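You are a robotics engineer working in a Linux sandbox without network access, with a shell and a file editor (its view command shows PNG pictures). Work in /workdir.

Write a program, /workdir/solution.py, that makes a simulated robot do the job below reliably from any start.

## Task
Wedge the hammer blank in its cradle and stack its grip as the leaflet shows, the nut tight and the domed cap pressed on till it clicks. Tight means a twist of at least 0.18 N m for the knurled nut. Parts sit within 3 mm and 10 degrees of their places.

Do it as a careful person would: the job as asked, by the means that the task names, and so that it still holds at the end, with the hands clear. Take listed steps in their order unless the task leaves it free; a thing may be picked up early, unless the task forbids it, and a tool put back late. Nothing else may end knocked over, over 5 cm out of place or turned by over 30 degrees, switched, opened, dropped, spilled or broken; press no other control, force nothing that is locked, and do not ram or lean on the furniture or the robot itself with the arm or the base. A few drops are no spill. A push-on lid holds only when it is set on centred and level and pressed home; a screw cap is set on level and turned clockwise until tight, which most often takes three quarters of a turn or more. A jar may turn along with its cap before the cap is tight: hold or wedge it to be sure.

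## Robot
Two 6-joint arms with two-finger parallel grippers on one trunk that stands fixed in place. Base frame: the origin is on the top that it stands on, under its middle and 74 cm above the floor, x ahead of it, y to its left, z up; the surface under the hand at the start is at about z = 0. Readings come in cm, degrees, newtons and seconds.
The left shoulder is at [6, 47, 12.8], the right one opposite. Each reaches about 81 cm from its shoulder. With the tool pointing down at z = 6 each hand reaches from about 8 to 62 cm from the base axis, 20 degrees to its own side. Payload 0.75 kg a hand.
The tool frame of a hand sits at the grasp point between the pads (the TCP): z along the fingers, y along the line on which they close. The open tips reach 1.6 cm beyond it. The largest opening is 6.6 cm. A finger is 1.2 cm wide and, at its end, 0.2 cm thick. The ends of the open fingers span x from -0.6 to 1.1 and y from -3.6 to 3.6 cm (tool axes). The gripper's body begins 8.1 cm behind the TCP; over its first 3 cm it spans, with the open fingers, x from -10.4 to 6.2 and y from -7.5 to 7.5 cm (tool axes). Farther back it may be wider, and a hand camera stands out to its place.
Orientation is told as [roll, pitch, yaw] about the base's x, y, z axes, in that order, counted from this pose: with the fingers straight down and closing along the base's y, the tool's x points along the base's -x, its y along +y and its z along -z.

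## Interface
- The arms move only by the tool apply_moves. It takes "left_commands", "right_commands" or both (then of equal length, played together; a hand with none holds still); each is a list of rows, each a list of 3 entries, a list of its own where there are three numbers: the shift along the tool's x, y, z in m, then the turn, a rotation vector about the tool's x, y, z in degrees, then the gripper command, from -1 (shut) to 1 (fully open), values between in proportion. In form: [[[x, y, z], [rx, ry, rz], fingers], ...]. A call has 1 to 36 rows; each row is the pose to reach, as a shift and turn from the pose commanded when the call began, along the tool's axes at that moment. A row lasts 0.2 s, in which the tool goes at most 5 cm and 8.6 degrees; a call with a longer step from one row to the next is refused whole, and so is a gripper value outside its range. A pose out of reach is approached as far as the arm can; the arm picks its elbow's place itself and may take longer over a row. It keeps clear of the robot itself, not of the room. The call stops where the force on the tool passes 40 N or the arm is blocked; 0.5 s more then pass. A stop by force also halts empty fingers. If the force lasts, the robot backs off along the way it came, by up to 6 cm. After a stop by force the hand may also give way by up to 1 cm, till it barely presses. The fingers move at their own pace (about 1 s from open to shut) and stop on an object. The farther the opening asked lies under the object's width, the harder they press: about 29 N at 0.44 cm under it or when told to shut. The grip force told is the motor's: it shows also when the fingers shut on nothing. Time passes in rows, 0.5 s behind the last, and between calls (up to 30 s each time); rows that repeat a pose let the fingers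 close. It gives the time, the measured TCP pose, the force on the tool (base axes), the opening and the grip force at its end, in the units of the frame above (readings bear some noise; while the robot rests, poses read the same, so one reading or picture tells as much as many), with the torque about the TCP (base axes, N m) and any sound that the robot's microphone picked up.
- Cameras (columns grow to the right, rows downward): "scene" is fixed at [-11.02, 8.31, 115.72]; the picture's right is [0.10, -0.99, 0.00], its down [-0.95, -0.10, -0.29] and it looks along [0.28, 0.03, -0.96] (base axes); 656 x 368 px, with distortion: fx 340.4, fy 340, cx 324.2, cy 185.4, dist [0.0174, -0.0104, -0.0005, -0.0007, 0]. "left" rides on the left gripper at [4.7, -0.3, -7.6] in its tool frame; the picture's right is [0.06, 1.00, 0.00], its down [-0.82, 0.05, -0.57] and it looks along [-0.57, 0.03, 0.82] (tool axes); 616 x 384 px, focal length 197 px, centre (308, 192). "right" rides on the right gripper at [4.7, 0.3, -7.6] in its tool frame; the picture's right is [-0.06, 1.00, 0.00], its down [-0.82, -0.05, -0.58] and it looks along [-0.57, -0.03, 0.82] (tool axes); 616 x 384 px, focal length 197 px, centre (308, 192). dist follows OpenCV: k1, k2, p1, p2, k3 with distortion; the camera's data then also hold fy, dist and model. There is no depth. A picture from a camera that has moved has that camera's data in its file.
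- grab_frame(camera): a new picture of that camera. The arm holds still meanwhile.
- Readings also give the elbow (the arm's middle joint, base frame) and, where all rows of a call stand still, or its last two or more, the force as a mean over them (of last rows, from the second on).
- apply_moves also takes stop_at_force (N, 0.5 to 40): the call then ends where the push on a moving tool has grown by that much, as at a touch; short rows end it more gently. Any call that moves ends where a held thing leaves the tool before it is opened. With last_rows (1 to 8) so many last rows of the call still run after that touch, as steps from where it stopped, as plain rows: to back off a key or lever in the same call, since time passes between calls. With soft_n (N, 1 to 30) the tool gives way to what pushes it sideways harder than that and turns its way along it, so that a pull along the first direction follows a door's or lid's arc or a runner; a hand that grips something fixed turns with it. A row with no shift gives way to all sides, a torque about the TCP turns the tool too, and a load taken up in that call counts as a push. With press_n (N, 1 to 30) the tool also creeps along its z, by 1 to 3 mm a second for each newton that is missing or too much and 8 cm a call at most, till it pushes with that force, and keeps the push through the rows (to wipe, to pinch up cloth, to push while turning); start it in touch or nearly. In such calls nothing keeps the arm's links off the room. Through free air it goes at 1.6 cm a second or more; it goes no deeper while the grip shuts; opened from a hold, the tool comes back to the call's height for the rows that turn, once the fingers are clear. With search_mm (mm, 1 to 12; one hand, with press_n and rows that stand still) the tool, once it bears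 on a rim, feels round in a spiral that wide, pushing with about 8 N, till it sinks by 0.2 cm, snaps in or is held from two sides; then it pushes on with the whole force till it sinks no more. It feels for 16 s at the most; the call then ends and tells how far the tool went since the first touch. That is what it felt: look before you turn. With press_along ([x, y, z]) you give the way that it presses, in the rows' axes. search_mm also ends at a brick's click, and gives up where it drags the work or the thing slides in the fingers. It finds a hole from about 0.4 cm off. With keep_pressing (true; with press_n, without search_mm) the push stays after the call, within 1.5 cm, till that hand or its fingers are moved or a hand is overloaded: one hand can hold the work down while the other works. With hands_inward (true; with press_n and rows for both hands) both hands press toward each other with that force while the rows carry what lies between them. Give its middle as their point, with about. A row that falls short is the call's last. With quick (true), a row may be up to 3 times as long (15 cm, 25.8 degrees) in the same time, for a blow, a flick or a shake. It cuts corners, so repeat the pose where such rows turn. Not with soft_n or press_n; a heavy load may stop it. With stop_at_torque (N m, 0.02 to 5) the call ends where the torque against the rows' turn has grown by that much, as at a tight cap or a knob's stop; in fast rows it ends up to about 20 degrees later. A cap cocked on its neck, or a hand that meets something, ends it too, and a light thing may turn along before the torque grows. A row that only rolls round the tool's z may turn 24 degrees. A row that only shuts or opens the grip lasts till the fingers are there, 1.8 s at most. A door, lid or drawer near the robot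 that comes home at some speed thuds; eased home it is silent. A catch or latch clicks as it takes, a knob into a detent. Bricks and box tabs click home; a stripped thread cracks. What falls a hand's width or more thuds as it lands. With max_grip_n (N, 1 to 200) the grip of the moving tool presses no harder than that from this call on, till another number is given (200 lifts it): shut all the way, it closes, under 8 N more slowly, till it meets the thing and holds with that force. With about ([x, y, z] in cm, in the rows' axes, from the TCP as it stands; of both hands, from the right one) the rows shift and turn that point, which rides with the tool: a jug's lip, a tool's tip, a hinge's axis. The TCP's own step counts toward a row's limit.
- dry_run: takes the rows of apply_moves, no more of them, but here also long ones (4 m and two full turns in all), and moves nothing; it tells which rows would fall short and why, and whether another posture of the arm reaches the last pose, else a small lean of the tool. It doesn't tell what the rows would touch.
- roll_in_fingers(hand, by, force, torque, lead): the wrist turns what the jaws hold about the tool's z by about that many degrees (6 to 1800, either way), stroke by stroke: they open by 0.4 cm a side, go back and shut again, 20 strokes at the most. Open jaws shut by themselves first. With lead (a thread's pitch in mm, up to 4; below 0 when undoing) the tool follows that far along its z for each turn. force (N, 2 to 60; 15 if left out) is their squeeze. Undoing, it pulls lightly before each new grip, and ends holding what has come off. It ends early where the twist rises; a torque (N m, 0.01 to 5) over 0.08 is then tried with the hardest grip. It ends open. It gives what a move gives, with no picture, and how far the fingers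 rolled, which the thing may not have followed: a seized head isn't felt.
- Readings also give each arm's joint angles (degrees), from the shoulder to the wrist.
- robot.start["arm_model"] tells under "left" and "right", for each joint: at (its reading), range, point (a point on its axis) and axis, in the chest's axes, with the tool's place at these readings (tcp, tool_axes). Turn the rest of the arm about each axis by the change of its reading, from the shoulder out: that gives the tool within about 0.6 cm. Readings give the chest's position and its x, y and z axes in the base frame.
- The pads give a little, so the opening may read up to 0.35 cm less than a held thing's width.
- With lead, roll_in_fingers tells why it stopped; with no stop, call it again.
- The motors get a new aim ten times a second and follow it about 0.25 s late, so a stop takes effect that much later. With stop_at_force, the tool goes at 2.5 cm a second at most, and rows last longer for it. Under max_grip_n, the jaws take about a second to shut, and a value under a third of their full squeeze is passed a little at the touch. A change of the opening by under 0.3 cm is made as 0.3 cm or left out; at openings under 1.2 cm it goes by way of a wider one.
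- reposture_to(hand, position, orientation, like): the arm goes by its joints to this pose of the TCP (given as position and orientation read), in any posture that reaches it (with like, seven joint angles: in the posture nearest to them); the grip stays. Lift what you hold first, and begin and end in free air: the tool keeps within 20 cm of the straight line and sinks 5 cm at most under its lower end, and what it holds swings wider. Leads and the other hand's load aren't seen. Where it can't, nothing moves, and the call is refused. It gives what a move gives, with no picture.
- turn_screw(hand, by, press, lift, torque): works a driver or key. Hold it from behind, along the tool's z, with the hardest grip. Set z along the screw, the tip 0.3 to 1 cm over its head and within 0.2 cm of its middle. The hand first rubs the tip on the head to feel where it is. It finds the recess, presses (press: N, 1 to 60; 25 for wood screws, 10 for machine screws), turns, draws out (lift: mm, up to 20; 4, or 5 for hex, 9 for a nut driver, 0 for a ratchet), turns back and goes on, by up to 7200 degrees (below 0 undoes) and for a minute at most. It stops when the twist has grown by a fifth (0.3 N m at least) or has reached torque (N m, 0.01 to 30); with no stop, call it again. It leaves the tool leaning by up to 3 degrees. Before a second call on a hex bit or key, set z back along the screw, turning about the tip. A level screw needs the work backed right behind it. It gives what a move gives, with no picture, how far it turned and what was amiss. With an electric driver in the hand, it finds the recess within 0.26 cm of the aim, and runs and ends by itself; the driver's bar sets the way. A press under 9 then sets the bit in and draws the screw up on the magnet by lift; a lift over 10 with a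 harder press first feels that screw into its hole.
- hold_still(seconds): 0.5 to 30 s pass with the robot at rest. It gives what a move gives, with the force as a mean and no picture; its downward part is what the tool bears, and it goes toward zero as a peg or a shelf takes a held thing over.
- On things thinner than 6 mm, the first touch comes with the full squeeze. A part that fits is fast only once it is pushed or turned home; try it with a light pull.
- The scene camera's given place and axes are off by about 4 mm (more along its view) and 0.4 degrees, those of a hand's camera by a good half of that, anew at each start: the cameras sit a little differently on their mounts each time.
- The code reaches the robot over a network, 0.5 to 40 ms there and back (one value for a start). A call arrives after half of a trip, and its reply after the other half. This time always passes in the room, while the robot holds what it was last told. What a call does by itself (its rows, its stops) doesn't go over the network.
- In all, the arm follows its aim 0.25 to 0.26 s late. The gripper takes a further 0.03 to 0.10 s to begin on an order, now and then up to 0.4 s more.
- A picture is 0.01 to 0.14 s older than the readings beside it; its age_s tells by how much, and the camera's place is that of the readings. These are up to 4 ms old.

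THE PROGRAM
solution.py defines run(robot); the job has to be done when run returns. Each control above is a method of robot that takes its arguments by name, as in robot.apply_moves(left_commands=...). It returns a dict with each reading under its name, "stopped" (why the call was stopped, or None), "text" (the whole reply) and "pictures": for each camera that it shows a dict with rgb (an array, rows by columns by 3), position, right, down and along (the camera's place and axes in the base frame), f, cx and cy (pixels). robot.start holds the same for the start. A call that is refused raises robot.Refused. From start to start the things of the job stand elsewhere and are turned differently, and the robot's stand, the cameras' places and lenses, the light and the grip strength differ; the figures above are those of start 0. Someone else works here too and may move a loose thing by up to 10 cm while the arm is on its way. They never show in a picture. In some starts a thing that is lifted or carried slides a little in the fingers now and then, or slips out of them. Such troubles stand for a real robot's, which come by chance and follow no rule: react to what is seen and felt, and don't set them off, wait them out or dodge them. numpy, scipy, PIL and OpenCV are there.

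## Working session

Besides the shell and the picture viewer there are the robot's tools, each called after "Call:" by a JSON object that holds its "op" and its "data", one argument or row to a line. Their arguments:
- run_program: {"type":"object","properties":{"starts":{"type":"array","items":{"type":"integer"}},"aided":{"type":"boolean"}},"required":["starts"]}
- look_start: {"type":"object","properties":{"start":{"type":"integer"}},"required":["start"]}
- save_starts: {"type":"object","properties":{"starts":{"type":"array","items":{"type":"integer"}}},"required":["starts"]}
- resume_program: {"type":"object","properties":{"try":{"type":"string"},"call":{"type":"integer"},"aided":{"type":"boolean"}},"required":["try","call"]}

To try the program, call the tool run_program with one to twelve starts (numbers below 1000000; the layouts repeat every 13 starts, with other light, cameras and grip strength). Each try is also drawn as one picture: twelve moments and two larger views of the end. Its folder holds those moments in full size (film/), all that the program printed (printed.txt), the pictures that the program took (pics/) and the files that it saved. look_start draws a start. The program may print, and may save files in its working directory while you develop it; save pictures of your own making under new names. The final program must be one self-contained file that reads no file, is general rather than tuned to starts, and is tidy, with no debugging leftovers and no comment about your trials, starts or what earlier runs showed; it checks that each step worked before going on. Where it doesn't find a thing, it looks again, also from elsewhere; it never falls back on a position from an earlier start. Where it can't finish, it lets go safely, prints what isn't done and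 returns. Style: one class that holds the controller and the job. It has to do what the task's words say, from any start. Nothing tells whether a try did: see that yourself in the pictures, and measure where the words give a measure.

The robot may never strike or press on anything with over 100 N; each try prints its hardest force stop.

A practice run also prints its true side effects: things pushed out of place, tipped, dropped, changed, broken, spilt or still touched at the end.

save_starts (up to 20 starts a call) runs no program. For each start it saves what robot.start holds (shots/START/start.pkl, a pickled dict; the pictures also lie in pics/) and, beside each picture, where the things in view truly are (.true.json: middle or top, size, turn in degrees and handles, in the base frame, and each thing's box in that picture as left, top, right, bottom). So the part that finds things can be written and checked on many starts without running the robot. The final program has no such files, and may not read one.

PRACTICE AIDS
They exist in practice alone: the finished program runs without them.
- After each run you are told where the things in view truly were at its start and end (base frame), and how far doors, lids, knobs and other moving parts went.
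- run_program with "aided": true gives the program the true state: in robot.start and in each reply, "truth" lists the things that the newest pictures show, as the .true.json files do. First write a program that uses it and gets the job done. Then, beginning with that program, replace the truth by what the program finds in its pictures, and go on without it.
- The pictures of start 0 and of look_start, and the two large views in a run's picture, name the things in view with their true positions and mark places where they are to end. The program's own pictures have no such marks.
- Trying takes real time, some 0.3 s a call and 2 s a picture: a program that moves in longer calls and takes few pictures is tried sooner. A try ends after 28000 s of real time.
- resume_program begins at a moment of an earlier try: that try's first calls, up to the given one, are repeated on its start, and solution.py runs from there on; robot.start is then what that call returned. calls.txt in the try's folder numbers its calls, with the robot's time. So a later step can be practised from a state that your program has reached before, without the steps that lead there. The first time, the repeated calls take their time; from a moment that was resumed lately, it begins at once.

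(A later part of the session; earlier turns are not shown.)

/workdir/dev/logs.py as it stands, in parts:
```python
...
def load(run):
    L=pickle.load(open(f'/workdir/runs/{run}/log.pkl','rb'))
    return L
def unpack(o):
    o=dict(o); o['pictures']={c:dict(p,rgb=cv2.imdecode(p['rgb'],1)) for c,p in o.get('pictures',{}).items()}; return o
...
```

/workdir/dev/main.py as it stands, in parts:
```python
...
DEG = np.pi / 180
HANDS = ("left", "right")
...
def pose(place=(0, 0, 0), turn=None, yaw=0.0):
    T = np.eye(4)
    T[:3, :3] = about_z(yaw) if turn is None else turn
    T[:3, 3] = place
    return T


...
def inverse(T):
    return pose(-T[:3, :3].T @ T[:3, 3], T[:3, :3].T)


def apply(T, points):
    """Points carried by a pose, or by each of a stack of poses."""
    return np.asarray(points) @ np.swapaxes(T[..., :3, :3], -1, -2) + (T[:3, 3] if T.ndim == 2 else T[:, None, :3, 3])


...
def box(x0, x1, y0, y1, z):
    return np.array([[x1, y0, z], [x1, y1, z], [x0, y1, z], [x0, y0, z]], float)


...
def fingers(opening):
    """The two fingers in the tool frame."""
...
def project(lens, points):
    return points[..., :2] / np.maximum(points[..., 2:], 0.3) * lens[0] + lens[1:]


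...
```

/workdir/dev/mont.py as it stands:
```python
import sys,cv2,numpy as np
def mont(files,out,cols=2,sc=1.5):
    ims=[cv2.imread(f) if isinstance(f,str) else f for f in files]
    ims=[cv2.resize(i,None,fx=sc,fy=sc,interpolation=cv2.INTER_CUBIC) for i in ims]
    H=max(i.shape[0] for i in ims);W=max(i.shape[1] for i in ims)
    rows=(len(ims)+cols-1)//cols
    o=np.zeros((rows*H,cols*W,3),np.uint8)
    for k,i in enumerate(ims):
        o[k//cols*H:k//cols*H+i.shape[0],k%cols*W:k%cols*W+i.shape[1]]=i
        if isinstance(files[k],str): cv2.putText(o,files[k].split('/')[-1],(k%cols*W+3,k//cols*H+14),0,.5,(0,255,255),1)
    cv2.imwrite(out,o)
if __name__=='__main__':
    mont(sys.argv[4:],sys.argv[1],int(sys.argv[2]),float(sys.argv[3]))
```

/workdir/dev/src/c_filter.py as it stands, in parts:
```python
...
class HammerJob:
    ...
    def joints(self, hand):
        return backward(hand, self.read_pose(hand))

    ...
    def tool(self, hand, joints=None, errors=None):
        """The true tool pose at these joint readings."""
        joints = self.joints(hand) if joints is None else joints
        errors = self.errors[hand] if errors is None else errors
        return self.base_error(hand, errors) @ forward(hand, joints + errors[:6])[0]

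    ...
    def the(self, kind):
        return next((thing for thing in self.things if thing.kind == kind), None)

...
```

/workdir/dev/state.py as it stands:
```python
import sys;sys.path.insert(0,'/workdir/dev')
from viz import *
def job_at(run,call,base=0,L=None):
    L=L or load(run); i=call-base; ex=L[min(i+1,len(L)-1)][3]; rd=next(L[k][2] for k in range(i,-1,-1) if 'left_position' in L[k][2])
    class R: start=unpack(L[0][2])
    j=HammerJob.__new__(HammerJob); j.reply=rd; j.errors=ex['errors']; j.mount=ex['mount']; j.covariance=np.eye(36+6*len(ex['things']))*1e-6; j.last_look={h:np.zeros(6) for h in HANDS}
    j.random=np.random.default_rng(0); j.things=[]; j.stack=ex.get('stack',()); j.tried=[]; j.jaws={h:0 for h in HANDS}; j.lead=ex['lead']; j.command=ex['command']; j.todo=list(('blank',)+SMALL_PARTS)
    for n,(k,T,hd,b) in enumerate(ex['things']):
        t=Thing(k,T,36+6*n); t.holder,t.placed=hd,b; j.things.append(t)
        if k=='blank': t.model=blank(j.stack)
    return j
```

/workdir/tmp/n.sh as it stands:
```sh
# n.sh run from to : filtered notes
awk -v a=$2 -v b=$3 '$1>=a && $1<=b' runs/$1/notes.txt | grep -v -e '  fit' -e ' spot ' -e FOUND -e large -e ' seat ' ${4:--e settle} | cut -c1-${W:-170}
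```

```bash
cd /workdir; for s in 65 66 67 68 69 71 73 75; do echo == $s; grep -e FOUND -e SETBACK -e STOP -e CRASH runs/039_start$s/notes.txt | cut -c1-330; done; cat runs/039_start66/printed.txt | head -30
```

```text
== 65
30 59s FOUND cradle(17.4,8.1) leaflet(36.7,19.7) chart(29.9,-14.8) blank(32.2,23.7) wedge(27.0,0.6) guard(0.7,-15.9) horn(1.4,18.6) fiber(18.4,36.4) leather(15.9,-25.2) leather(10.4,22.5) bone(-1.3,26.8) leather(10.1,-0.7) leather(21.9,41.6) fiber(21.3,-11.2) horn(0.3,-9.9) pommel(24.4,26.5) nut(22.2,-2.8) cap(22.0,-20.8) MISSIN
290 542s FOUND cradle(17.4,8.0) leaflet(36.7,19.7) chart(29.9,-14.8) blank*(17.4,8.0) wedge*(19.5,8.3) guard(13.5,-3.7) horn(18.5,21.5) fiber(14.7,-8.2) leather(9.6,4.5) leather(25.9,-15.7) leather(8.1,24.4) fiber(20.2,17.0) horn(21.5,-8.8) nut(22.0,-2.4) MISSING 4
314 609s FOUND cradle(17.4,8.0) leaflet(36.7,19.7) chart(29.9,-14.8) blank*(17.4,8.0) guard(13.5,-3.7) horn(21.5,-8.8) fiber(14.7,-8.2) leather(9.6,4.5) leather(8.1,24.4) leather(25.8,-15.7) fiber(20.2,17.1) horn(18.4,21.5) nut(22.1,-2.4) MISSING 5
== 66
29 58s FOUND cradle(18.0,-2.2) leaflet(39.4,7.0) chart(33.4,-31.3) blank(34.6,19.6) wedge(18.8,-22.3) guard(1.8,-26.3) horn(12.4,10.0) fiber(27.3,-25.8) leather(4.8,10.2) leather(29.1,24.2) bone(1.2,26.5) leather(7.3,-22.1) leather(24.2,-35.9) fiber(16.6,32.3) horn(6.8,-28.1) pommel(22.7,28.4) nut(13.1,-22.0) cap(29.1,-21.3) MIS
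293 554s FOUND cradle(18.0,-2.2) leaflet(39.4,7.0) chart(33.4,-31.3) blank*(18.0,-2.2) wedge(19.0,-28.3) guard(2.2,-23.7) horn(10.0,-16.2) fiber(9.1,-5.9) leather(10.0,5.2) bone(0.6,25.2) leather(15.5,-29.7) leather(25.5,-24.2) fiber(17.1,18.9) horn(11.9,2.8) pommel(18.1,-23.9) nut(15.6,-11.3) cap(26.5,-5.5) MISSING 1
317 622s FOUND cradle(18.0,-2.2) leaflet(39.4,7.0) chart(33.4,-31.3) blank*(18.0,-2.2) wedge(19.2,-28.3) guard(2.2,-23.7) horn(11.9,2.8) fiber(9.1,-6.0) leather(25.4,-24.2) leather(15.5,-29.8) bone(0.6,25.2) leather(10.1,5.2) fiber(17.1,18.9) horn(10.1,-16.2) pommel(18.1,-23.9) nut(15.7,-11.3) cap(25.9,-5.8) MISSING 1
== 67
29 58s FOUND cradle(18.1,3.1) leaflet(35.5,17.9) chart(30.7,-21.6) blank(26.0,16.5) wedge(33.9,-8.0) guard(8.9,-33.2) horn(0.3,10.5) fiber(20.1,-19.2) leather(17.5,19.6) leather(8.8,-19.9) bone(10.2,30.5) leather(2.7,-17.8) leather(26.3,30.7) fiber(20.2,28.8) horn(21.3,-25.5) pommel(2.1,28.9) nut(11.7,-9.0) cap(14.9,-14.4) MISSI
76 167s SETBACK the fingers did not close on the guard
281 515s FOUND cradle(18.1,3.1) leaflet(35.5,17.9) chart(30.7,-21.6) blank*(18.1,3.1) guard(6.0,-33.8) horn(12.6,7.0) fiber(19.7,-12.4) leather(26.4,28.6) leather(3.6,-13.4) bone(13.9,17.8) leather(-5.5,-11.3) fiber(20.9,16.9) pommel(1.5,28.3) nut(12.2,-5.6) cap(15.7,-11.3) MISSING 3
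305 581s FOUND cradle(18.1,3.1) leaflet(35.5,17.9) chart(30.7,-21.6) blank*(18.1,3.1) wedge(23.2,-15.8) guard(6.0,-33.8) horn(12.6,7.0) fiber(20.9,16.9) leather(-5.6,-11.3) bone(13.9,17.8) leather(3.5,-13.4) leather(26.3,28.7) fiber(19.7,-12.4) horn(17.9,15.9) pommel(1.5,28.3) nut(12.2,-5.6) cap(15.7,-11.3) MISSING 1
== 68
29 58s FOUND cradle(17.8,-2.0) leaflet(39.4,11.2) chart(31.8,-29.6) blank(22.8,23.9) wedge(33.8,-8.2) guard(-3.1,-29.1) horn(3.1,11.3) fiber(7.0,-22.2) leather(9.3,-9.1) leather(6.3,21.0) bone(-1.5,23.7) leather(12.0,17.0) leather(7.8,-34.2) fiber(5.3,34.4) horn(1.4,-17.0) pommel(28.6,15.7) nut(17.8,-22.4) cap(21.4,-28.6) MISSIN
132 254s SETBACK the fiber is not where it was
140 273s SETBACK the leather is not where it was
273 509s FOUND cradle(17.8,-2.0) leaflet(39.4,11.2) chart(31.8,-29.6) blank*(17.8,-2.0) wedge(25.9,-10.5) guard(6.7,-10.8) horn(2.7,10.2) fiber(-1.6,27.9) leather(6.1,19.6) leather(10.0,-26.1) bone(5.2,3.0) leather(12.3,16.9) fiber(11.9,-11.4) horn(9.0,-8.7) pommel(17.2,14.4) nut(35.8,-12.2) cap(24.4,-15.0) MISSING 1
297 576s FOUND cradle(17.8,-2.0) leaflet(39.4,11.2) chart(31.8,-29.6) blank*(17.8,-2.0) wedge(25.8,-10.5) guard(6.7,-10.8) horn(2.7,10.3) fiber(11.9,-11.4) leather(6.1,19.6) leather(12.3,16.9) bone(5.1,3.0) leather(10.0,-26.2) fiber(-1.6,28.0) horn(8.9,-8.7) pommel(17.2,14.4) nut(35.9,-12.2) cap(24.4,-15.0) MISSING 1
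== 69
29 58s FOUND cradle(18.7,3.0) leaflet(35.8,19.6) chart(38.0,-20.4) blank(27.9,24.1) wedge(29.1,-13.6) guard(7.9,-32.8) horn(12.3,9.7) fiber(21.3,-22.4) leather(14.4,-33.1) leather(27.5,40.1) bone(7.7,29.0) leather(5.8,8.9) leather(6.6,-19.9) fiber(12.4,29.6) horn(18.5,-15.5) pommel(18.3,28.2) nut(3.8,-14.6) cap(20.5,-27.2) MISSI
185 373s SETBACK the leather is not where it was
274 541s FOUND cradle(18.7,3.0) leaflet(35.8,19.6) chart(38.0,-20.4) blank*(18.7,3.0) guard(12.5,-18.2) horn(8.6,10.6) fiber(22.0,-17.5) leather(30.5,30.2) bone(12.9,13.4) fiber(12.1,17.3) horn(17.5,-33.6) pommel(20.1,20.1) nut(4.6,-12.5) cap(23.1,-11.4) MISSING 4
298 610s FOUND cradle(18.7,3.0) leaflet(35.8,19.6) chart(38.0,-20.4) blank*(18.7,3.0) guard(12.5,-18.2) horn(17.5,-33.6) fiber(12.1,17.4) leather(30.5,30.2) bone(12.9,13.4) fiber(21.9,-17.4) horn(8.6,10.6) pommel(20.1,20.1) nut(4.6,-12.5) cap(23.0,-11.4) MISSING 4
== 71
28 57s FOUND cradle(18.3,-2.1) leaflet(33.1,12.1) chart(34.9,-23.3) blank(26.1,13.8) wedge(16.6,-20.4) guard(2.8,-33.5) horn(20.6,-26.2) fiber(6.7,-20.8) leather(20.8,33.0) leather(14.6,-14.2) bone(1.6,19.2) leather(16.5,17.5) leather(8.9,-30.7) fiber(8.2,33.7) horn(8.1,4.4) pommel(16.4,26.0) nut(6.8,-8.6) cap(29.5,-21.4) MISSIN
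88 179s SETBACK the fingers did not close on the guard
286 561s FOUND cradle(18.3,-2.1) leaflet(33.1,12.1) chart(34.9,-23.3) blank*(18.4,-2.2) wedge(21.8,-14.2) guard(-0.1,-34.2) horn(25.6,-22.2) fiber(10.7,26.7) leather(11.0,19.2) leather(16.5,12.8) bone(1.6,19.7) leather(7.3,-20.6) fiber(8.5,-17.0) pommel(16.3,21.0) nut(12.2,-3.5) cap(25.8,-11.6) MISSING 2
310 627s FOUND cradle(18.3,-2.1) leaflet(33.1,12.1) chart(34.9,-23.3) blank*(18.4,-2.2) wedge(21.7,-14.3) guard(-0.1,-34.2) fiber(10.7,26.7) leather(10.9,19.2) leather(7.3,-20.6) bone(1.5,19.7) leather(16.5,12.8) fiber(8.5,-17.1) horn(25.5,-22.2) pommel(16.3,21.1) nut(12.1,-3.6) cap(25.7,-11.6) MISSING 2
== 73
29 58s FOUND cradle(13.6,3.1) leaflet(34.9,13.0) chart(29.8,-23.9) blank(26.0,27.2) wedge(19.8,-13.2) guard(1.3,-34.6) horn(3.7,9.7) fiber(7.3,-12.2) leather(-1.7,33.1) leather(10.4,-18.8) bone(-3.9,23.5) leather(18.6,-25.0) leather(10.5,16.0) fiber(14.9,33.2) horn(-2.5,-11.7) pommel(10.0,28.9) nut(13.9,-13.2) cap(24.7,-21.8) MI
218 412s STOP stopped in row 3 (left hand): the force on the tool passed its limit at 52 N (the readings are from after the stop); the commanded pose is now the measured one
218 412s SETBACK the left arm was stopped in row 3 (left hand): the force on the tool passed its limit at 52 N (the readings are from after the stop); the commanded pose is now the measured one
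244 457s STOP stopped in row 4 (right hand): the force on the tool passed its limit at 44 N (the readings are from after the stop); the commanded pose is now the measured one
244 457s SETBACK the right arm was stopped in row 4 (right hand): the force on the tool passed its limit at 44 N (the readings are from after the stop); the commanded pose is now the measured one
275 518s FOUND cradle(13.6,3.1) leaflet(34.9,13.0) chart(29.8,-23.9) blank*(13.6,3.1) guard(1.2,-34.6) fiber(21.2,16.6) leather(-2.6,32.1) leather(2.5,-5.8) bone(6.1,13.2) leather(18.6,-21.8) fiber(10.3,-5.7) horn(13.5,27.4) pommel(10.1,28.9) cap(24.7,-21.8) MISSING 4
299 585s FOUND cradle(13.6,3.1) leaflet(34.9,13.0) chart(29.8,-23.9) blank*(13.6,3.1) wedge(21.4,-16.6) guard(1.2,-34.6) fiber(21.2,16.6) leather(-2.6,32.1) bone(6.1,13.2) leather(2.5,-5.8) leather(18.6,-21.8) fiber(10.3,-5.7) horn(13.5,27.4) pommel(10.1,28.9) cap(24.6,-21.8) MISSING 3
== 75
28 56s FOUND cradle(18.7,-2.2) leaflet(29.8,13.6) chart(30.4,-21.4) blank(25.2,26.9) wedge(22.1,-14.5) guard(-0.2,-35.3) horn(12.8,10.0) fiber(9.5,20.2) leather(16.4,30.4) leather(2.4,-15.7) bone(-1.6,13.7) leather(19.8,10.9) leather(22.0,-37.7) fiber(26.4,-22.1) horn(9.1,-27.0) pommel(18.1,23.4) nut(20.5,-24.0) cap(26.4,-27.2) 
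287 551s FOUND cradle(18.7,-2.2) leaflet(29.8,13.6) chart(30.4,-21.4) blank*(18.7,-2.2) guard(30.5,7.4) horn(5.3,-22.8) fiber(8.7,-10.6) leather(26.5,-17.5) leather(25.2,-21.5) bone(7.5,1.7) leather(17.3,18.1) fiber(10.3,-15.6) MISSING 6
311 617s FOUND cradle(18.7,-2.2) leaflet(29.8,13.6) chart(30.4,-21.4) blank*(18.7,-2.2) horn(5.3,-22.8) fiber(8.7,-10.6) leather(17.3,18.1) leather(25.1,-21.5) bone(7.5,1.7) leather(26.5,-17.5) fiber(10.3,-15.6) MISSING 7
calls 318 real 718 cpu 74
```

```bash
cd /workdir; sh tmp/n.sh 039_start67 62 78 "-e zzz"; echo; sh tmp/n.sh 039_start71 76 90 "-e zzz"; echo; sh tmp/n.sh 039_start73 205 250 "-e zzz"; grep -n -e '^21[0-9]' -e '^24[0-5]' runs/039_start73/calls.txt | cut -c1-200
```

```text
62 131s width wedge 3.49 3.60
64 133s DROPPING wedge 28 36
65 143s HEARD thud, thud
71 160s recognise guard 6.55 [ 0.41  6.55 -4.06 -3.47 -1.37 -1.38  0.51  1.83 -4.18]
72 163s settle [ 0.11 -0.13  0.1 ] 0.20 [ 0.5  -0.41  0.13  0.03  0.17  0.51]
74 164s settle [ 0.11 -0.01  0.05] 0.16 [ 0.07 -0.33  0.21  0.03  0.04 -0.09]
75 166s width guard 0.00 3.28
76 167s SETBACK the fingers did not close on the guard

81 170s recognise guard 5.94 [ 0.09  5.94 -4.27 -3.5  -1.46 -1.85 -0.01  0.77 -4.34]
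82 172s settle [0.09 0.06 0.05] 0.64 [-0.12 -0.32  0.2   0.01  0.09  0.54]
84 174s settle [ 0.02  0.01 -0.07] 0.65 [ 0.03  0.27 -0.02 -0.02 -0.08 -0.63]
85 175s settle [0.29 0.06 0.01] 0.60 [-0.1  -0.23  0.41  0.18  0.17  0.26]
86 176s settle [-0.02  0.02  0.01] 0.11 [-0.03  0.08 -0.07 -0.05  0.08 -0.09]
87 178s width guard 0.00 3.08
88 179s SETBACK the fingers did not close on the guard

206 390s DROPPING bone 19 36
207 398s HEARD thud
213 406s recognise pommel 6.89 [ 0.84  3.8   1.    1.3   1.12  3.31  6.89  0.87 -0.78]
214 409s settle [-0.18  0.08  0.07] 0.28 [-0.25  0.17 -0.37 -0.1   0.2   0.09]
215 410s settle [-0.04 -0.07  0.02] 0.36 [ 0.31 -0.   -0.06 -0.12 -0.04  0.05]
217 411s settle [ 0.28 -0.01 -0.62] 0.34 [ 0.01  0.86  0.83  0.25 -1.43 -0.04]
218 412s STOP stopped in row 3 (left hand): the force on the tool passed its limit at 52 N (the readings are from after the stop); the commanded pose is now the measured 
218 412s SETBACK the left arm was stopped in row 3 (left hand): the force on the tool passed its limit at 52 N (the readings are from after the stop); the commanded pose 
228 430s recognise nut 5.86 [ 0.85  2.74 -1.28 -1.08  0.9  -1.33 -1.81  5.86 -2.72]
229 432s settle [ 0.02 -0.14  0.  ] 0.71 [-0.03  0.06 -0.09 -0.23 -0.15  0.77]
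231 434s settle [-0.04  0.01  0.03] 0.48 [-0.06 -0.12  0.1   0.07 -0.04 -0.58]
232 435s width nut 2.53 2.64
234 438s DROPPING nut 5 16
235 441s HEARD thud
240 452s recognise cap 7.36 [-0.71  1.2   2.32 -0.17  0.13  0.59  1.08  1.99  7.36]
241 454s settle [ 0.02 -0.06  0.01] 0.20 [ 0.23  0.   -0.06 -0.29  0.17  0.52]
243 456s settle [ 0.25 -0.11 -0.97] 0.87 [ 0.01  1.46  0.56  0.3  -1.19 -0.03]
244 457s STOP stopped in row 4 (right hand): the force on the tool passed its limit at 44 N (the readings are from after the stop); the commanded pose is now the measured
244 457s SETBACK the right arm was stopped in row 4 (right hand): the force on the tool passed its limit at 44 N (the readings are from after the stop); the commanded pos
247 463s CHECKPOINT dropped
210:210 401.9 s apply_moves
211:211 402.0 s dry_run
212:212 406.1 s apply_moves
213:213 406.1 s grab_frame
214:214 408.7 s apply_moves
215:215 409.8 s apply_moves
216:216 409.8 s grab_frame
217:217 411.4 s apply_moves
218:218 412.4 s apply_moves
219:219 414.2 s apply_moves
240:240 451.7 s grab_frame
241:241 454.1 s apply_moves
242:242 454.2 s grab_frame
243:243 455.7 s apply_moves
244:244 457.0 s apply_moves
245:245 457.9 s apply_moves
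```

```bash
cd /workdir; python dev/pics.py 039_start73 2 1.5 all 213 216 240 242; cp tmp/a.png tmp/b.png; python dev/pics.py 039_start67 2 1.5 all 71 73; cp tmp/a.png tmp/c.png; awk '$1>=213 && $1<=218' runs/039_start73/notes.txt | cut -c1-150; awk '$1>=240 && $1<=244' runs/039_start73/notes.txt | cut -c1-150
```

```text
213 406s   fit pommel 0.77 98 2 [-0.06  0.06  0.13] [-0.   -0.02 -1.49]
213 406s   fit cradle 0.93 144 1 [-0.03 -0.   -0.07] [-0.04  0.02 -0.01]
213 406s recognise pommel 6.89 [ 0.84  3.8   1.    1.3   1.12  3.31  6.89  0.87 -0.78]
214 409s settle [-0.18  0.08  0.07] 0.28 [-0.25  0.17 -0.37 -0.1   0.2   0.09]
215 410s settle [-0.04 -0.07  0.02] 0.36 [ 0.31 -0.   -0.06 -0.12 -0.04  0.05]
216 410s   fit pommel 0.68 104 1 [-0.03 -0.02  0.07] [ 0.   -0.    0.07]
216 410s   fit cradle 0.83 67 0 [ 0.01 -0.02  0.  ] [ 0.03 -0.04 -0.  ]
217 411s settle [ 0.28 -0.01 -0.62] 0.34 [ 0.01  0.86  0.83  0.25 -1.43 -0.04]
218 412s STOP stopped in row 3 (left hand): the force on the tool passed its limit at 52 N (the readings are from after the stop); the commanded pose 
218 412s SETBACK the left arm was stopped in row 3 (left hand): the force on the tool passed its limit at 52 N (the readings are from after the stop);
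240 452s   fit cap 0.91 35 0 [-0.01 -0.02  0.  ] [-0.01 -0.04  1.21]
240 452s   fit cradle none
240 452s recognise cap 7.36 [-0.71  1.2   2.32 -0.17  0.13  0.59  1.08  1.99  7.36]
241 454s settle [ 0.02 -0.06  0.01] 0.20 [ 0.23  0.   -0.06 -0.29  0.17  0.52]
242 454s   fit cap 0.92 40 1 [ 0.04 -0.01 -0.07] [-0.01 -0.05  2.05]
242 454s   fit cradle none
243 456s settle [ 0.25 -0.11 -0.97] 0.87 [ 0.01  1.46  0.56  0.3  -1.19 -0.03]
244 457s STOP stopped in row 4 (right hand): the force on the tool passed its limit at 44 N (the readings are from after the stop); the commanded pose
244 457s SETBACK the right arm was stopped in row 4 (right hand): the force on the tool passed its limit at 44 N (the readings are from after the stop
```

View /workdir/tmp/b.png

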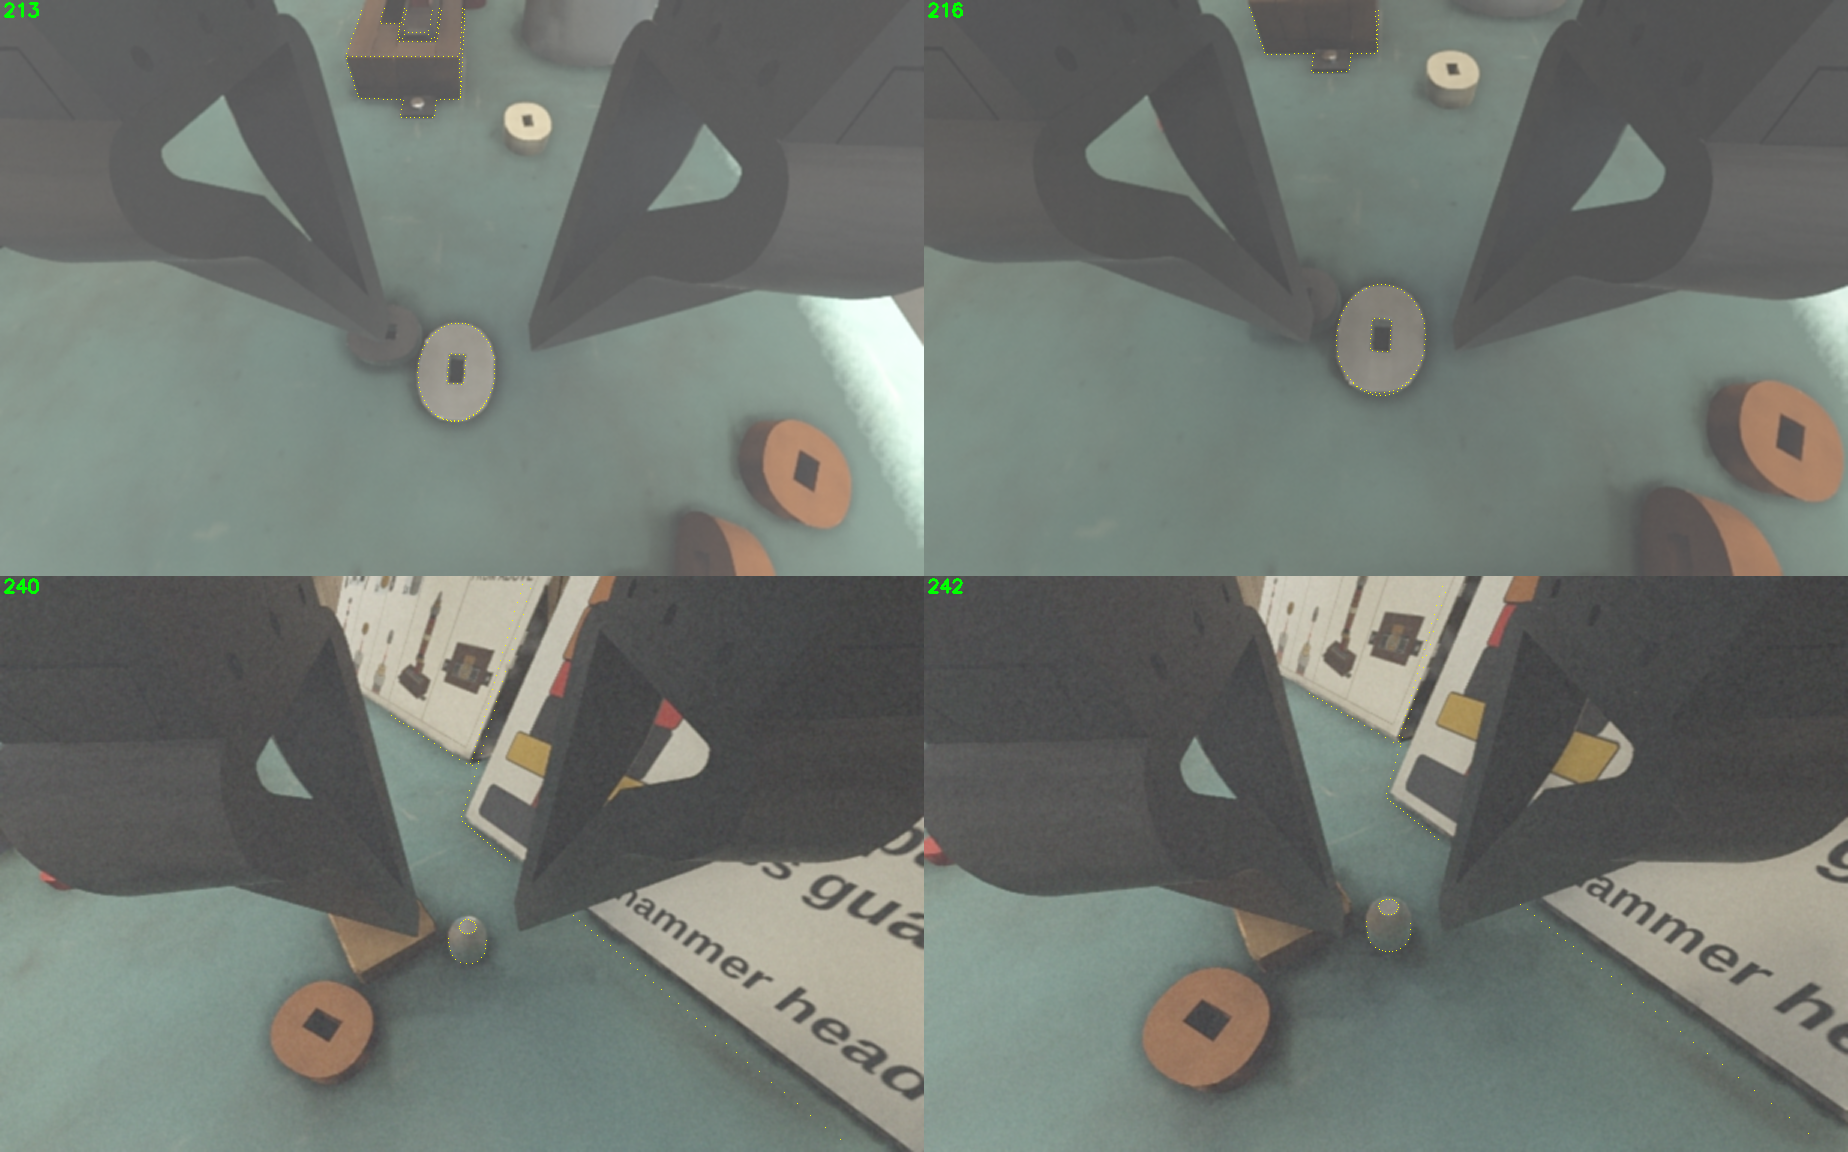

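```bash
cd /workdir; python dev/pics.py 039_start67 2 1.5 all 71 73; cp tmp/a.png tmp/b.png;  python dev/pics.py 039_start71 2 1.5 all 81 83; python -c "
import cv2,numpy as np
cv2.imwrite('tmp/b.png',np.vstack([cv2.imread('tmp/b.png'),cv2.imread('tmp/a.png')]))"; awk '$1>=66 && $1<=76' runs/039_start67/notes.txt | cut -c1-150;  awk '$1>=76 && $1<=88' runs/039_start71/notes.txt | cut -c1-150
```

```text
71 160s   fit guard 0.83 84 1 [0.09 0.03 0.12] [-0.02  0.04  2.31]
71 160s   fit cradle none
71 160s   fit fiber 0.81 61 7 [-0.29  0.12  0.04] [0.02 0.05 0.16]
71 160s   fit leather 0.88 23 12 [ 0.03 -0.17  0.05] [ 0.2  -0.05  1.  ]
71 160s   fit leather none
71 160s   fit horn 0.85 21 1 [0.04 0.09 0.05] [-0.01  0.01  0.22]
71 160s   fit cap 0.93 14 6 [ 0.12  0.37 -0.17] [ 0.08 -0.01  1.6 ]
71 160s recognise guard 6.55 [ 0.41  6.55 -4.06 -3.47 -1.37 -1.38  0.51  1.83 -4.18]
72 163s settle [ 0.11 -0.13  0.1 ] 0.20 [ 0.5  -0.41  0.13  0.03  0.17  0.51]
73 163s   fit guard 0.77 86 2 [-0.02  0.01  0.1 ] [-0.02  0.03  0.03]
73 163s   fit cradle none
73 163s   fit fiber none
73 163s   fit leather 0.89 29 2 [ 0.04 -0.04 -0.01] [ 0.04 -0.01  0.42]
73 163s   fit leather none
73 163s   fit horn 0.74 16 0 [-0.    0.07  0.04] [-0.01  0.02  0.5 ]
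73 163s   fit cap none
74 164s settle [ 0.11 -0.01  0.05] 0.16 [ 0.07 -0.33  0.21  0.03  0.04 -0.09]
75 166s width guard 0.00 3.28
76 167s SETBACK the fingers did not close on the guard
81 170s   fit guard 0.83 86 1 [-0.23 -0.14  0.12] [-0.02  0.02 -1.04]
81 170s   fit cradle none
81 170s   fit horn none
81 170s   fit fiber 0.87 69 5 [-0.26 -0.2   0.08] [-0.04 -0.1  -0.27]
81 170s   fit leather none
81 170s recognise guard 5.94 [ 0.09  5.94 -4.27 -3.5  -1.46 -1.85 -0.01  0.77 -4.34]
82 172s settle [0.09 0.06 0.05] 0.64 [-0.12 -0.32  0.2   0.01  0.09  0.54]
83 172s   fit guard 0.80 86 0 [0.   0.   0.02] [-0.    0.01 -0.43]
83 172s   fit cradle none
83 172s   fit horn none
83 172s   fit fiber 0.87 71 1 [-0.07 -0.01  0.02] [-0.   -0.02 -0.01]
83 172s   fit leather none
84 174s settle [ 0.02  0.01 -0.07] 0.65 [ 0.03  0.27 -0.02 -0.02 -0.08 -0.63]
85 175s settle [0.29 0.06 0.01] 0.60 [-0.1  -0.23  0.41  0.18  0.17  0.26]
86 176s settle [-0.02  0.02  0.01] 0.11 [-0.03  0.08 -0.07 -0.05  0.08 -0.09]
87 178s width guard 0.00 3.08
88 179s SETBACK the fingers did not close on the guard
```

View /workdir/tmp/b.png

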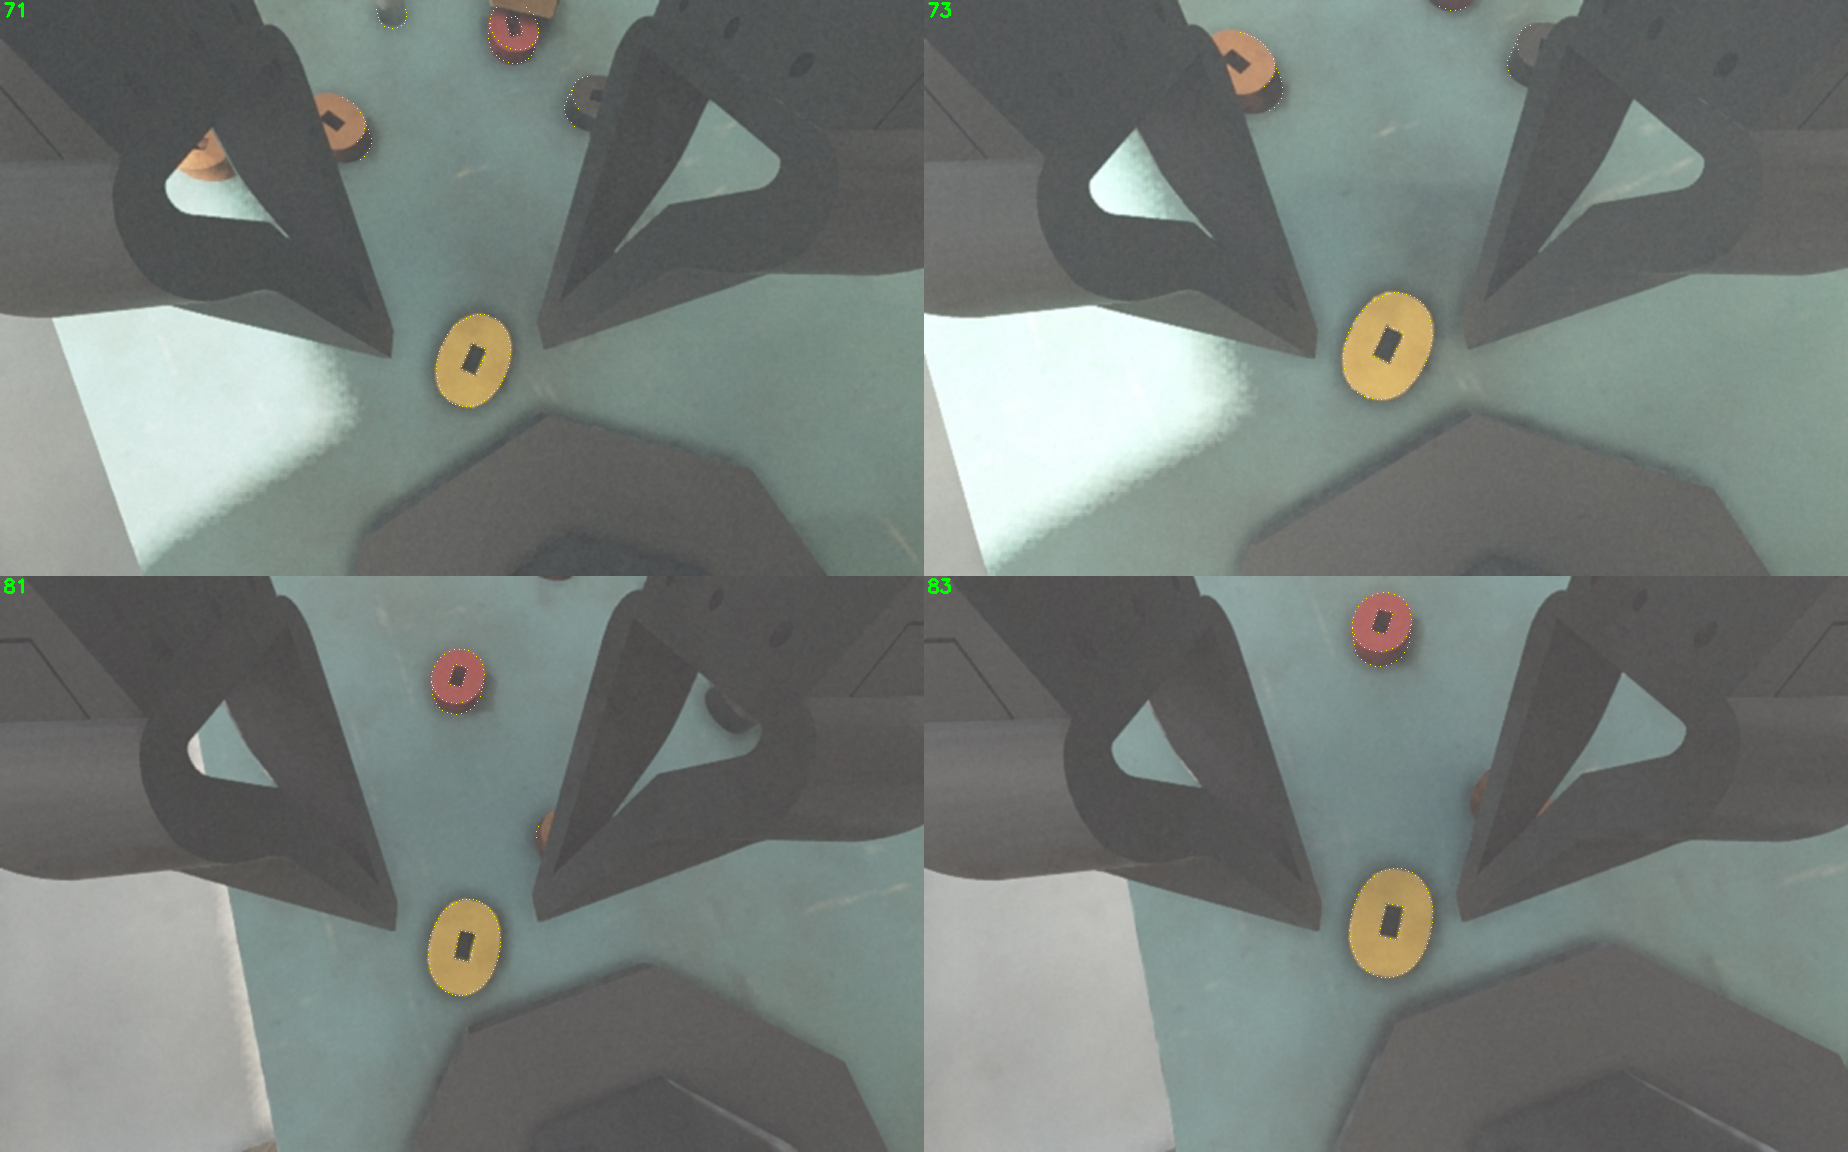

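```bash
cd /workdir; cat > tmp/t80.py <<'E'
import sys;sys.path.insert(0,'/workdir/dev')
from state import *
for run,call in (('039_start67',74),('039_start71',86)):
    L=load(run); j=job_at(run,call,L=L); T=j.tool('right'); g=j.the('guard')
    print(run,'tool',T[:3,3],'z',T[:3,2],'y',T[:3,1],'guard',g.pose[:3,3],'errors',j.errors['right'][:6]/DEG,j.errors['right'][6:9],j.errors['right'][12:15],j.errors['right'][15:]/DEG)
    print(apply(T,np.r_[box(-.6,.6,2.4,2.5,1.6),box(-.6,.6,-2.4,-2.5,1.6)])[:,2], j.joints('right')/DEG)
    for c in (call,call+1,call+2): print(L[c][2]['text'].split('left_')[0][:200],L[c][2]['right_position'],L[c][2]['right_wrist_force'],L[c][2]['right_grip_width'])
    print(L[-1][3]['errors']['right'][12:15],L[-1][3]['errors']['left'][12:15])
E
python tmp/t80.py; for r in runs/028* runs/029* runs/03*; do grep -H -e 'did not close' -e 'not in the fingers' $r/notes.txt | cut -c1-120; done
```

```text
039_start67 tool [  9.18 -32.62   1.81] z [-0.18 -0.38 -0.91] y [-0.9   0.43 -0.  ] guard [  8.92 -33.13   0.  ] errors [-0.71  0.13  0.45  3.06 -0.33 -3.23] [ 0.14 -0.08 -0.21] [0.17 0.03 0.1 ] [-0.03  0.11 -0.01]
[0.61 0.61 0.1  0.1  0.61 0.61 0.11 0.11] [ 73.94  -3.99 143.61   1.65  65.2    8.6 ]
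time: 164.2
 [9.62, -32.54, 2.14] [-0.2, 1.2, -1.8] 4.9
time: 165.9
 [9.74, -32.32, 2.39] [-0.1, 1.4, 8.3] 0.0
time: 167.4
 [9.85, -32.38, 2.38] [0.9, 1.6, 11.0] 4.9
[0.11 0.01 0.23] [-0.02  0.12  0.09]
039_start71 tool [  2.92 -32.91   1.85] z [-0.12 -0.4  -0.91] y [-0.96  0.29  0.  ] guard [  2.81 -33.34   0.  ] errors [-0.26  0.   -0.69  0.15  1.76 -2.54] [ 0.23 -0.04 -0.5 ] [0.15 0.04 0.06] [-0.11 -0.09 -0.14]
[0.65 0.65 0.15 0.15 0.65 0.65 0.14 0.14] [ 92.67  -6.15 146.23   8.52  62.83  16.1 ]
time: 176.3
 [2.7, -32.82, 1.96] [-0.2, 0.4, -0.2] 4.6
time: 177.8
 [2.71, -32.6, 2.17] [1.2, 0.5, 4.4] 0.0
time: 179.3
 [2.69, -32.66, 2.14] [0.9, 3.2, 5.8] 4.67
[ 0.18 -0.01  0.12] [ 0.18 -0.09  0.21]
runs/028_start42/notes.txt:248 529s SETBACK the fingers did not close on the leather
runs/028_start47/notes.txt:80 179s SETBACK the fingers did not close on the guard
runs/028_start48/notes.txt:321 744s SETBACK the fingers did not close on the fiber
runs/028_start48/notes.txt:363 843s SETBACK the fingers did not close on the fiber
runs/028_start48/notes.txt:405 938s SETBACK the fingers did not close on the fiber
runs/035_start50/notes.txt:291 801s SETBACK the fingers did not close on the guard
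runs/039_start67/notes.txt:76 167s SETBACK the fingers did not close on the guard
runs/039_start71/notes.txt:88 179s SETBACK the fingers did not close on the guardgrep: runs/029_start42/notes.txt: No such file or directory
grep: runs/029_start48/notes.txt: No such file or directory
grep: runs/031_start47/notes.txt: No such file or directory
grep: runs/032_start47/notes.txt: No such file or directory
```

```bash
cd /workdir; cat dev/logs.py; ls shots | tr '\n' ' '; cat > tmp/t81.py <<'E'
import sys;sys.path.insert(0,'/workdir/dev')
from viz import *
import pickle,glob
out=[]
for run in ['039_start67','039_start71','039_start65','039_start73']:
    L=load(run); st=unpack(L[0][2])
    class R: start=st
    j=HammerJob(R)
    for h in HANDS:
        p=st['pictures'][h]; print(run,h,j.mount[h][:3,3],Rotation.from_matrix(j.mount[h][:3,:3]).as_rotvec()/DEG,p['f'],p['cx'],p['cy'],p.get('dist'),st[h+'_grip_width'])
        if run in('039_start67','039_start71'):
            im=cv2.resize((255*(p['rgb'][:,:,::-1]/255.)**.6).astype(np.uint8),None,fx=1.5,fy=1.5,interpolation=cv2.INTER_CUBIC)
            for q in fingers(st[h+'_grip_width']):
                o=cv2.convexHull((project(np.array([p['f'],p['cx'],p['cy']]),apply(inverse(j.mount[h]),q.corners))*1.5).astype(np.int32)); cv2.polylines(im,[o],True,(0,0,255),1)
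            out.append(im[::-1,::-1].copy())
mont(out,'tmp/a.png',2,1)
E
python tmp/t81.py
```

```text
import pickle,cv2,glob,numpy as np
def load(run):
    L=pickle.load(open(f'/workdir/runs/{run}/log.pkl','rb'))
    return L
def unpack(o):
    o=dict(o); o['pictures']={c:dict(p,rgb=cv2.imdecode(p['rgb'],1)) for c,p in o.get('pictures',{}).items()}; return o
def shots(run):
    out=[];last=None
    for i,(n,kw,o,ex) in enumerate(load(run)):
        if 'left_position' in o: last=o
        if n=='grab_frame':
            c=kw['camera']; out.append(dict(i=i,cam=c,pic=unpack(o)['pictures'][c],rd=last,truth=o.get('truth'),ex=ex))
    return out
0 1 10 11 12 2 3 4 5 6 7 8 9 039_start67 left [ 4.71 -0.3  -7.68] [-28.04 -26.43  83.58] 196.9 308.0 192.0 None 6.6
039_start67 right [ 4.7   0.28 -7.55] [-26.89 -28.59  90.12] 196.9 308.0 192.0 None 6.6
039_start71 left [ 4.71 -0.27 -7.64] [-28.13 -26.48  83.71] 196.9 308.0 192.0 None 6.6
039_start71 right [ 4.71  0.3  -7.56] [-26.9  -28.63  90.35] 196.9 308.0 192.0 None 6.6
039_start65 left [ 4.69 -0.26 -7.66] [-28.04 -26.46  83.63] 196.9 308.0 192.0 None 6.6
039_start65 right [ 4.78  0.3  -7.51] [-26.9  -28.57  90.27] 196.9 308.0 192.0 None 6.6
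039_start73 left [ 4.68 -0.3  -7.64] [-28.11 -26.44  83.64] 196.9 308.0 192.0 None 6.59
039_start73 right [ 4.71  0.26 -7.57] [-26.9  -28.62  90.22] 196.9 308.0 192.0 None 6.59
```

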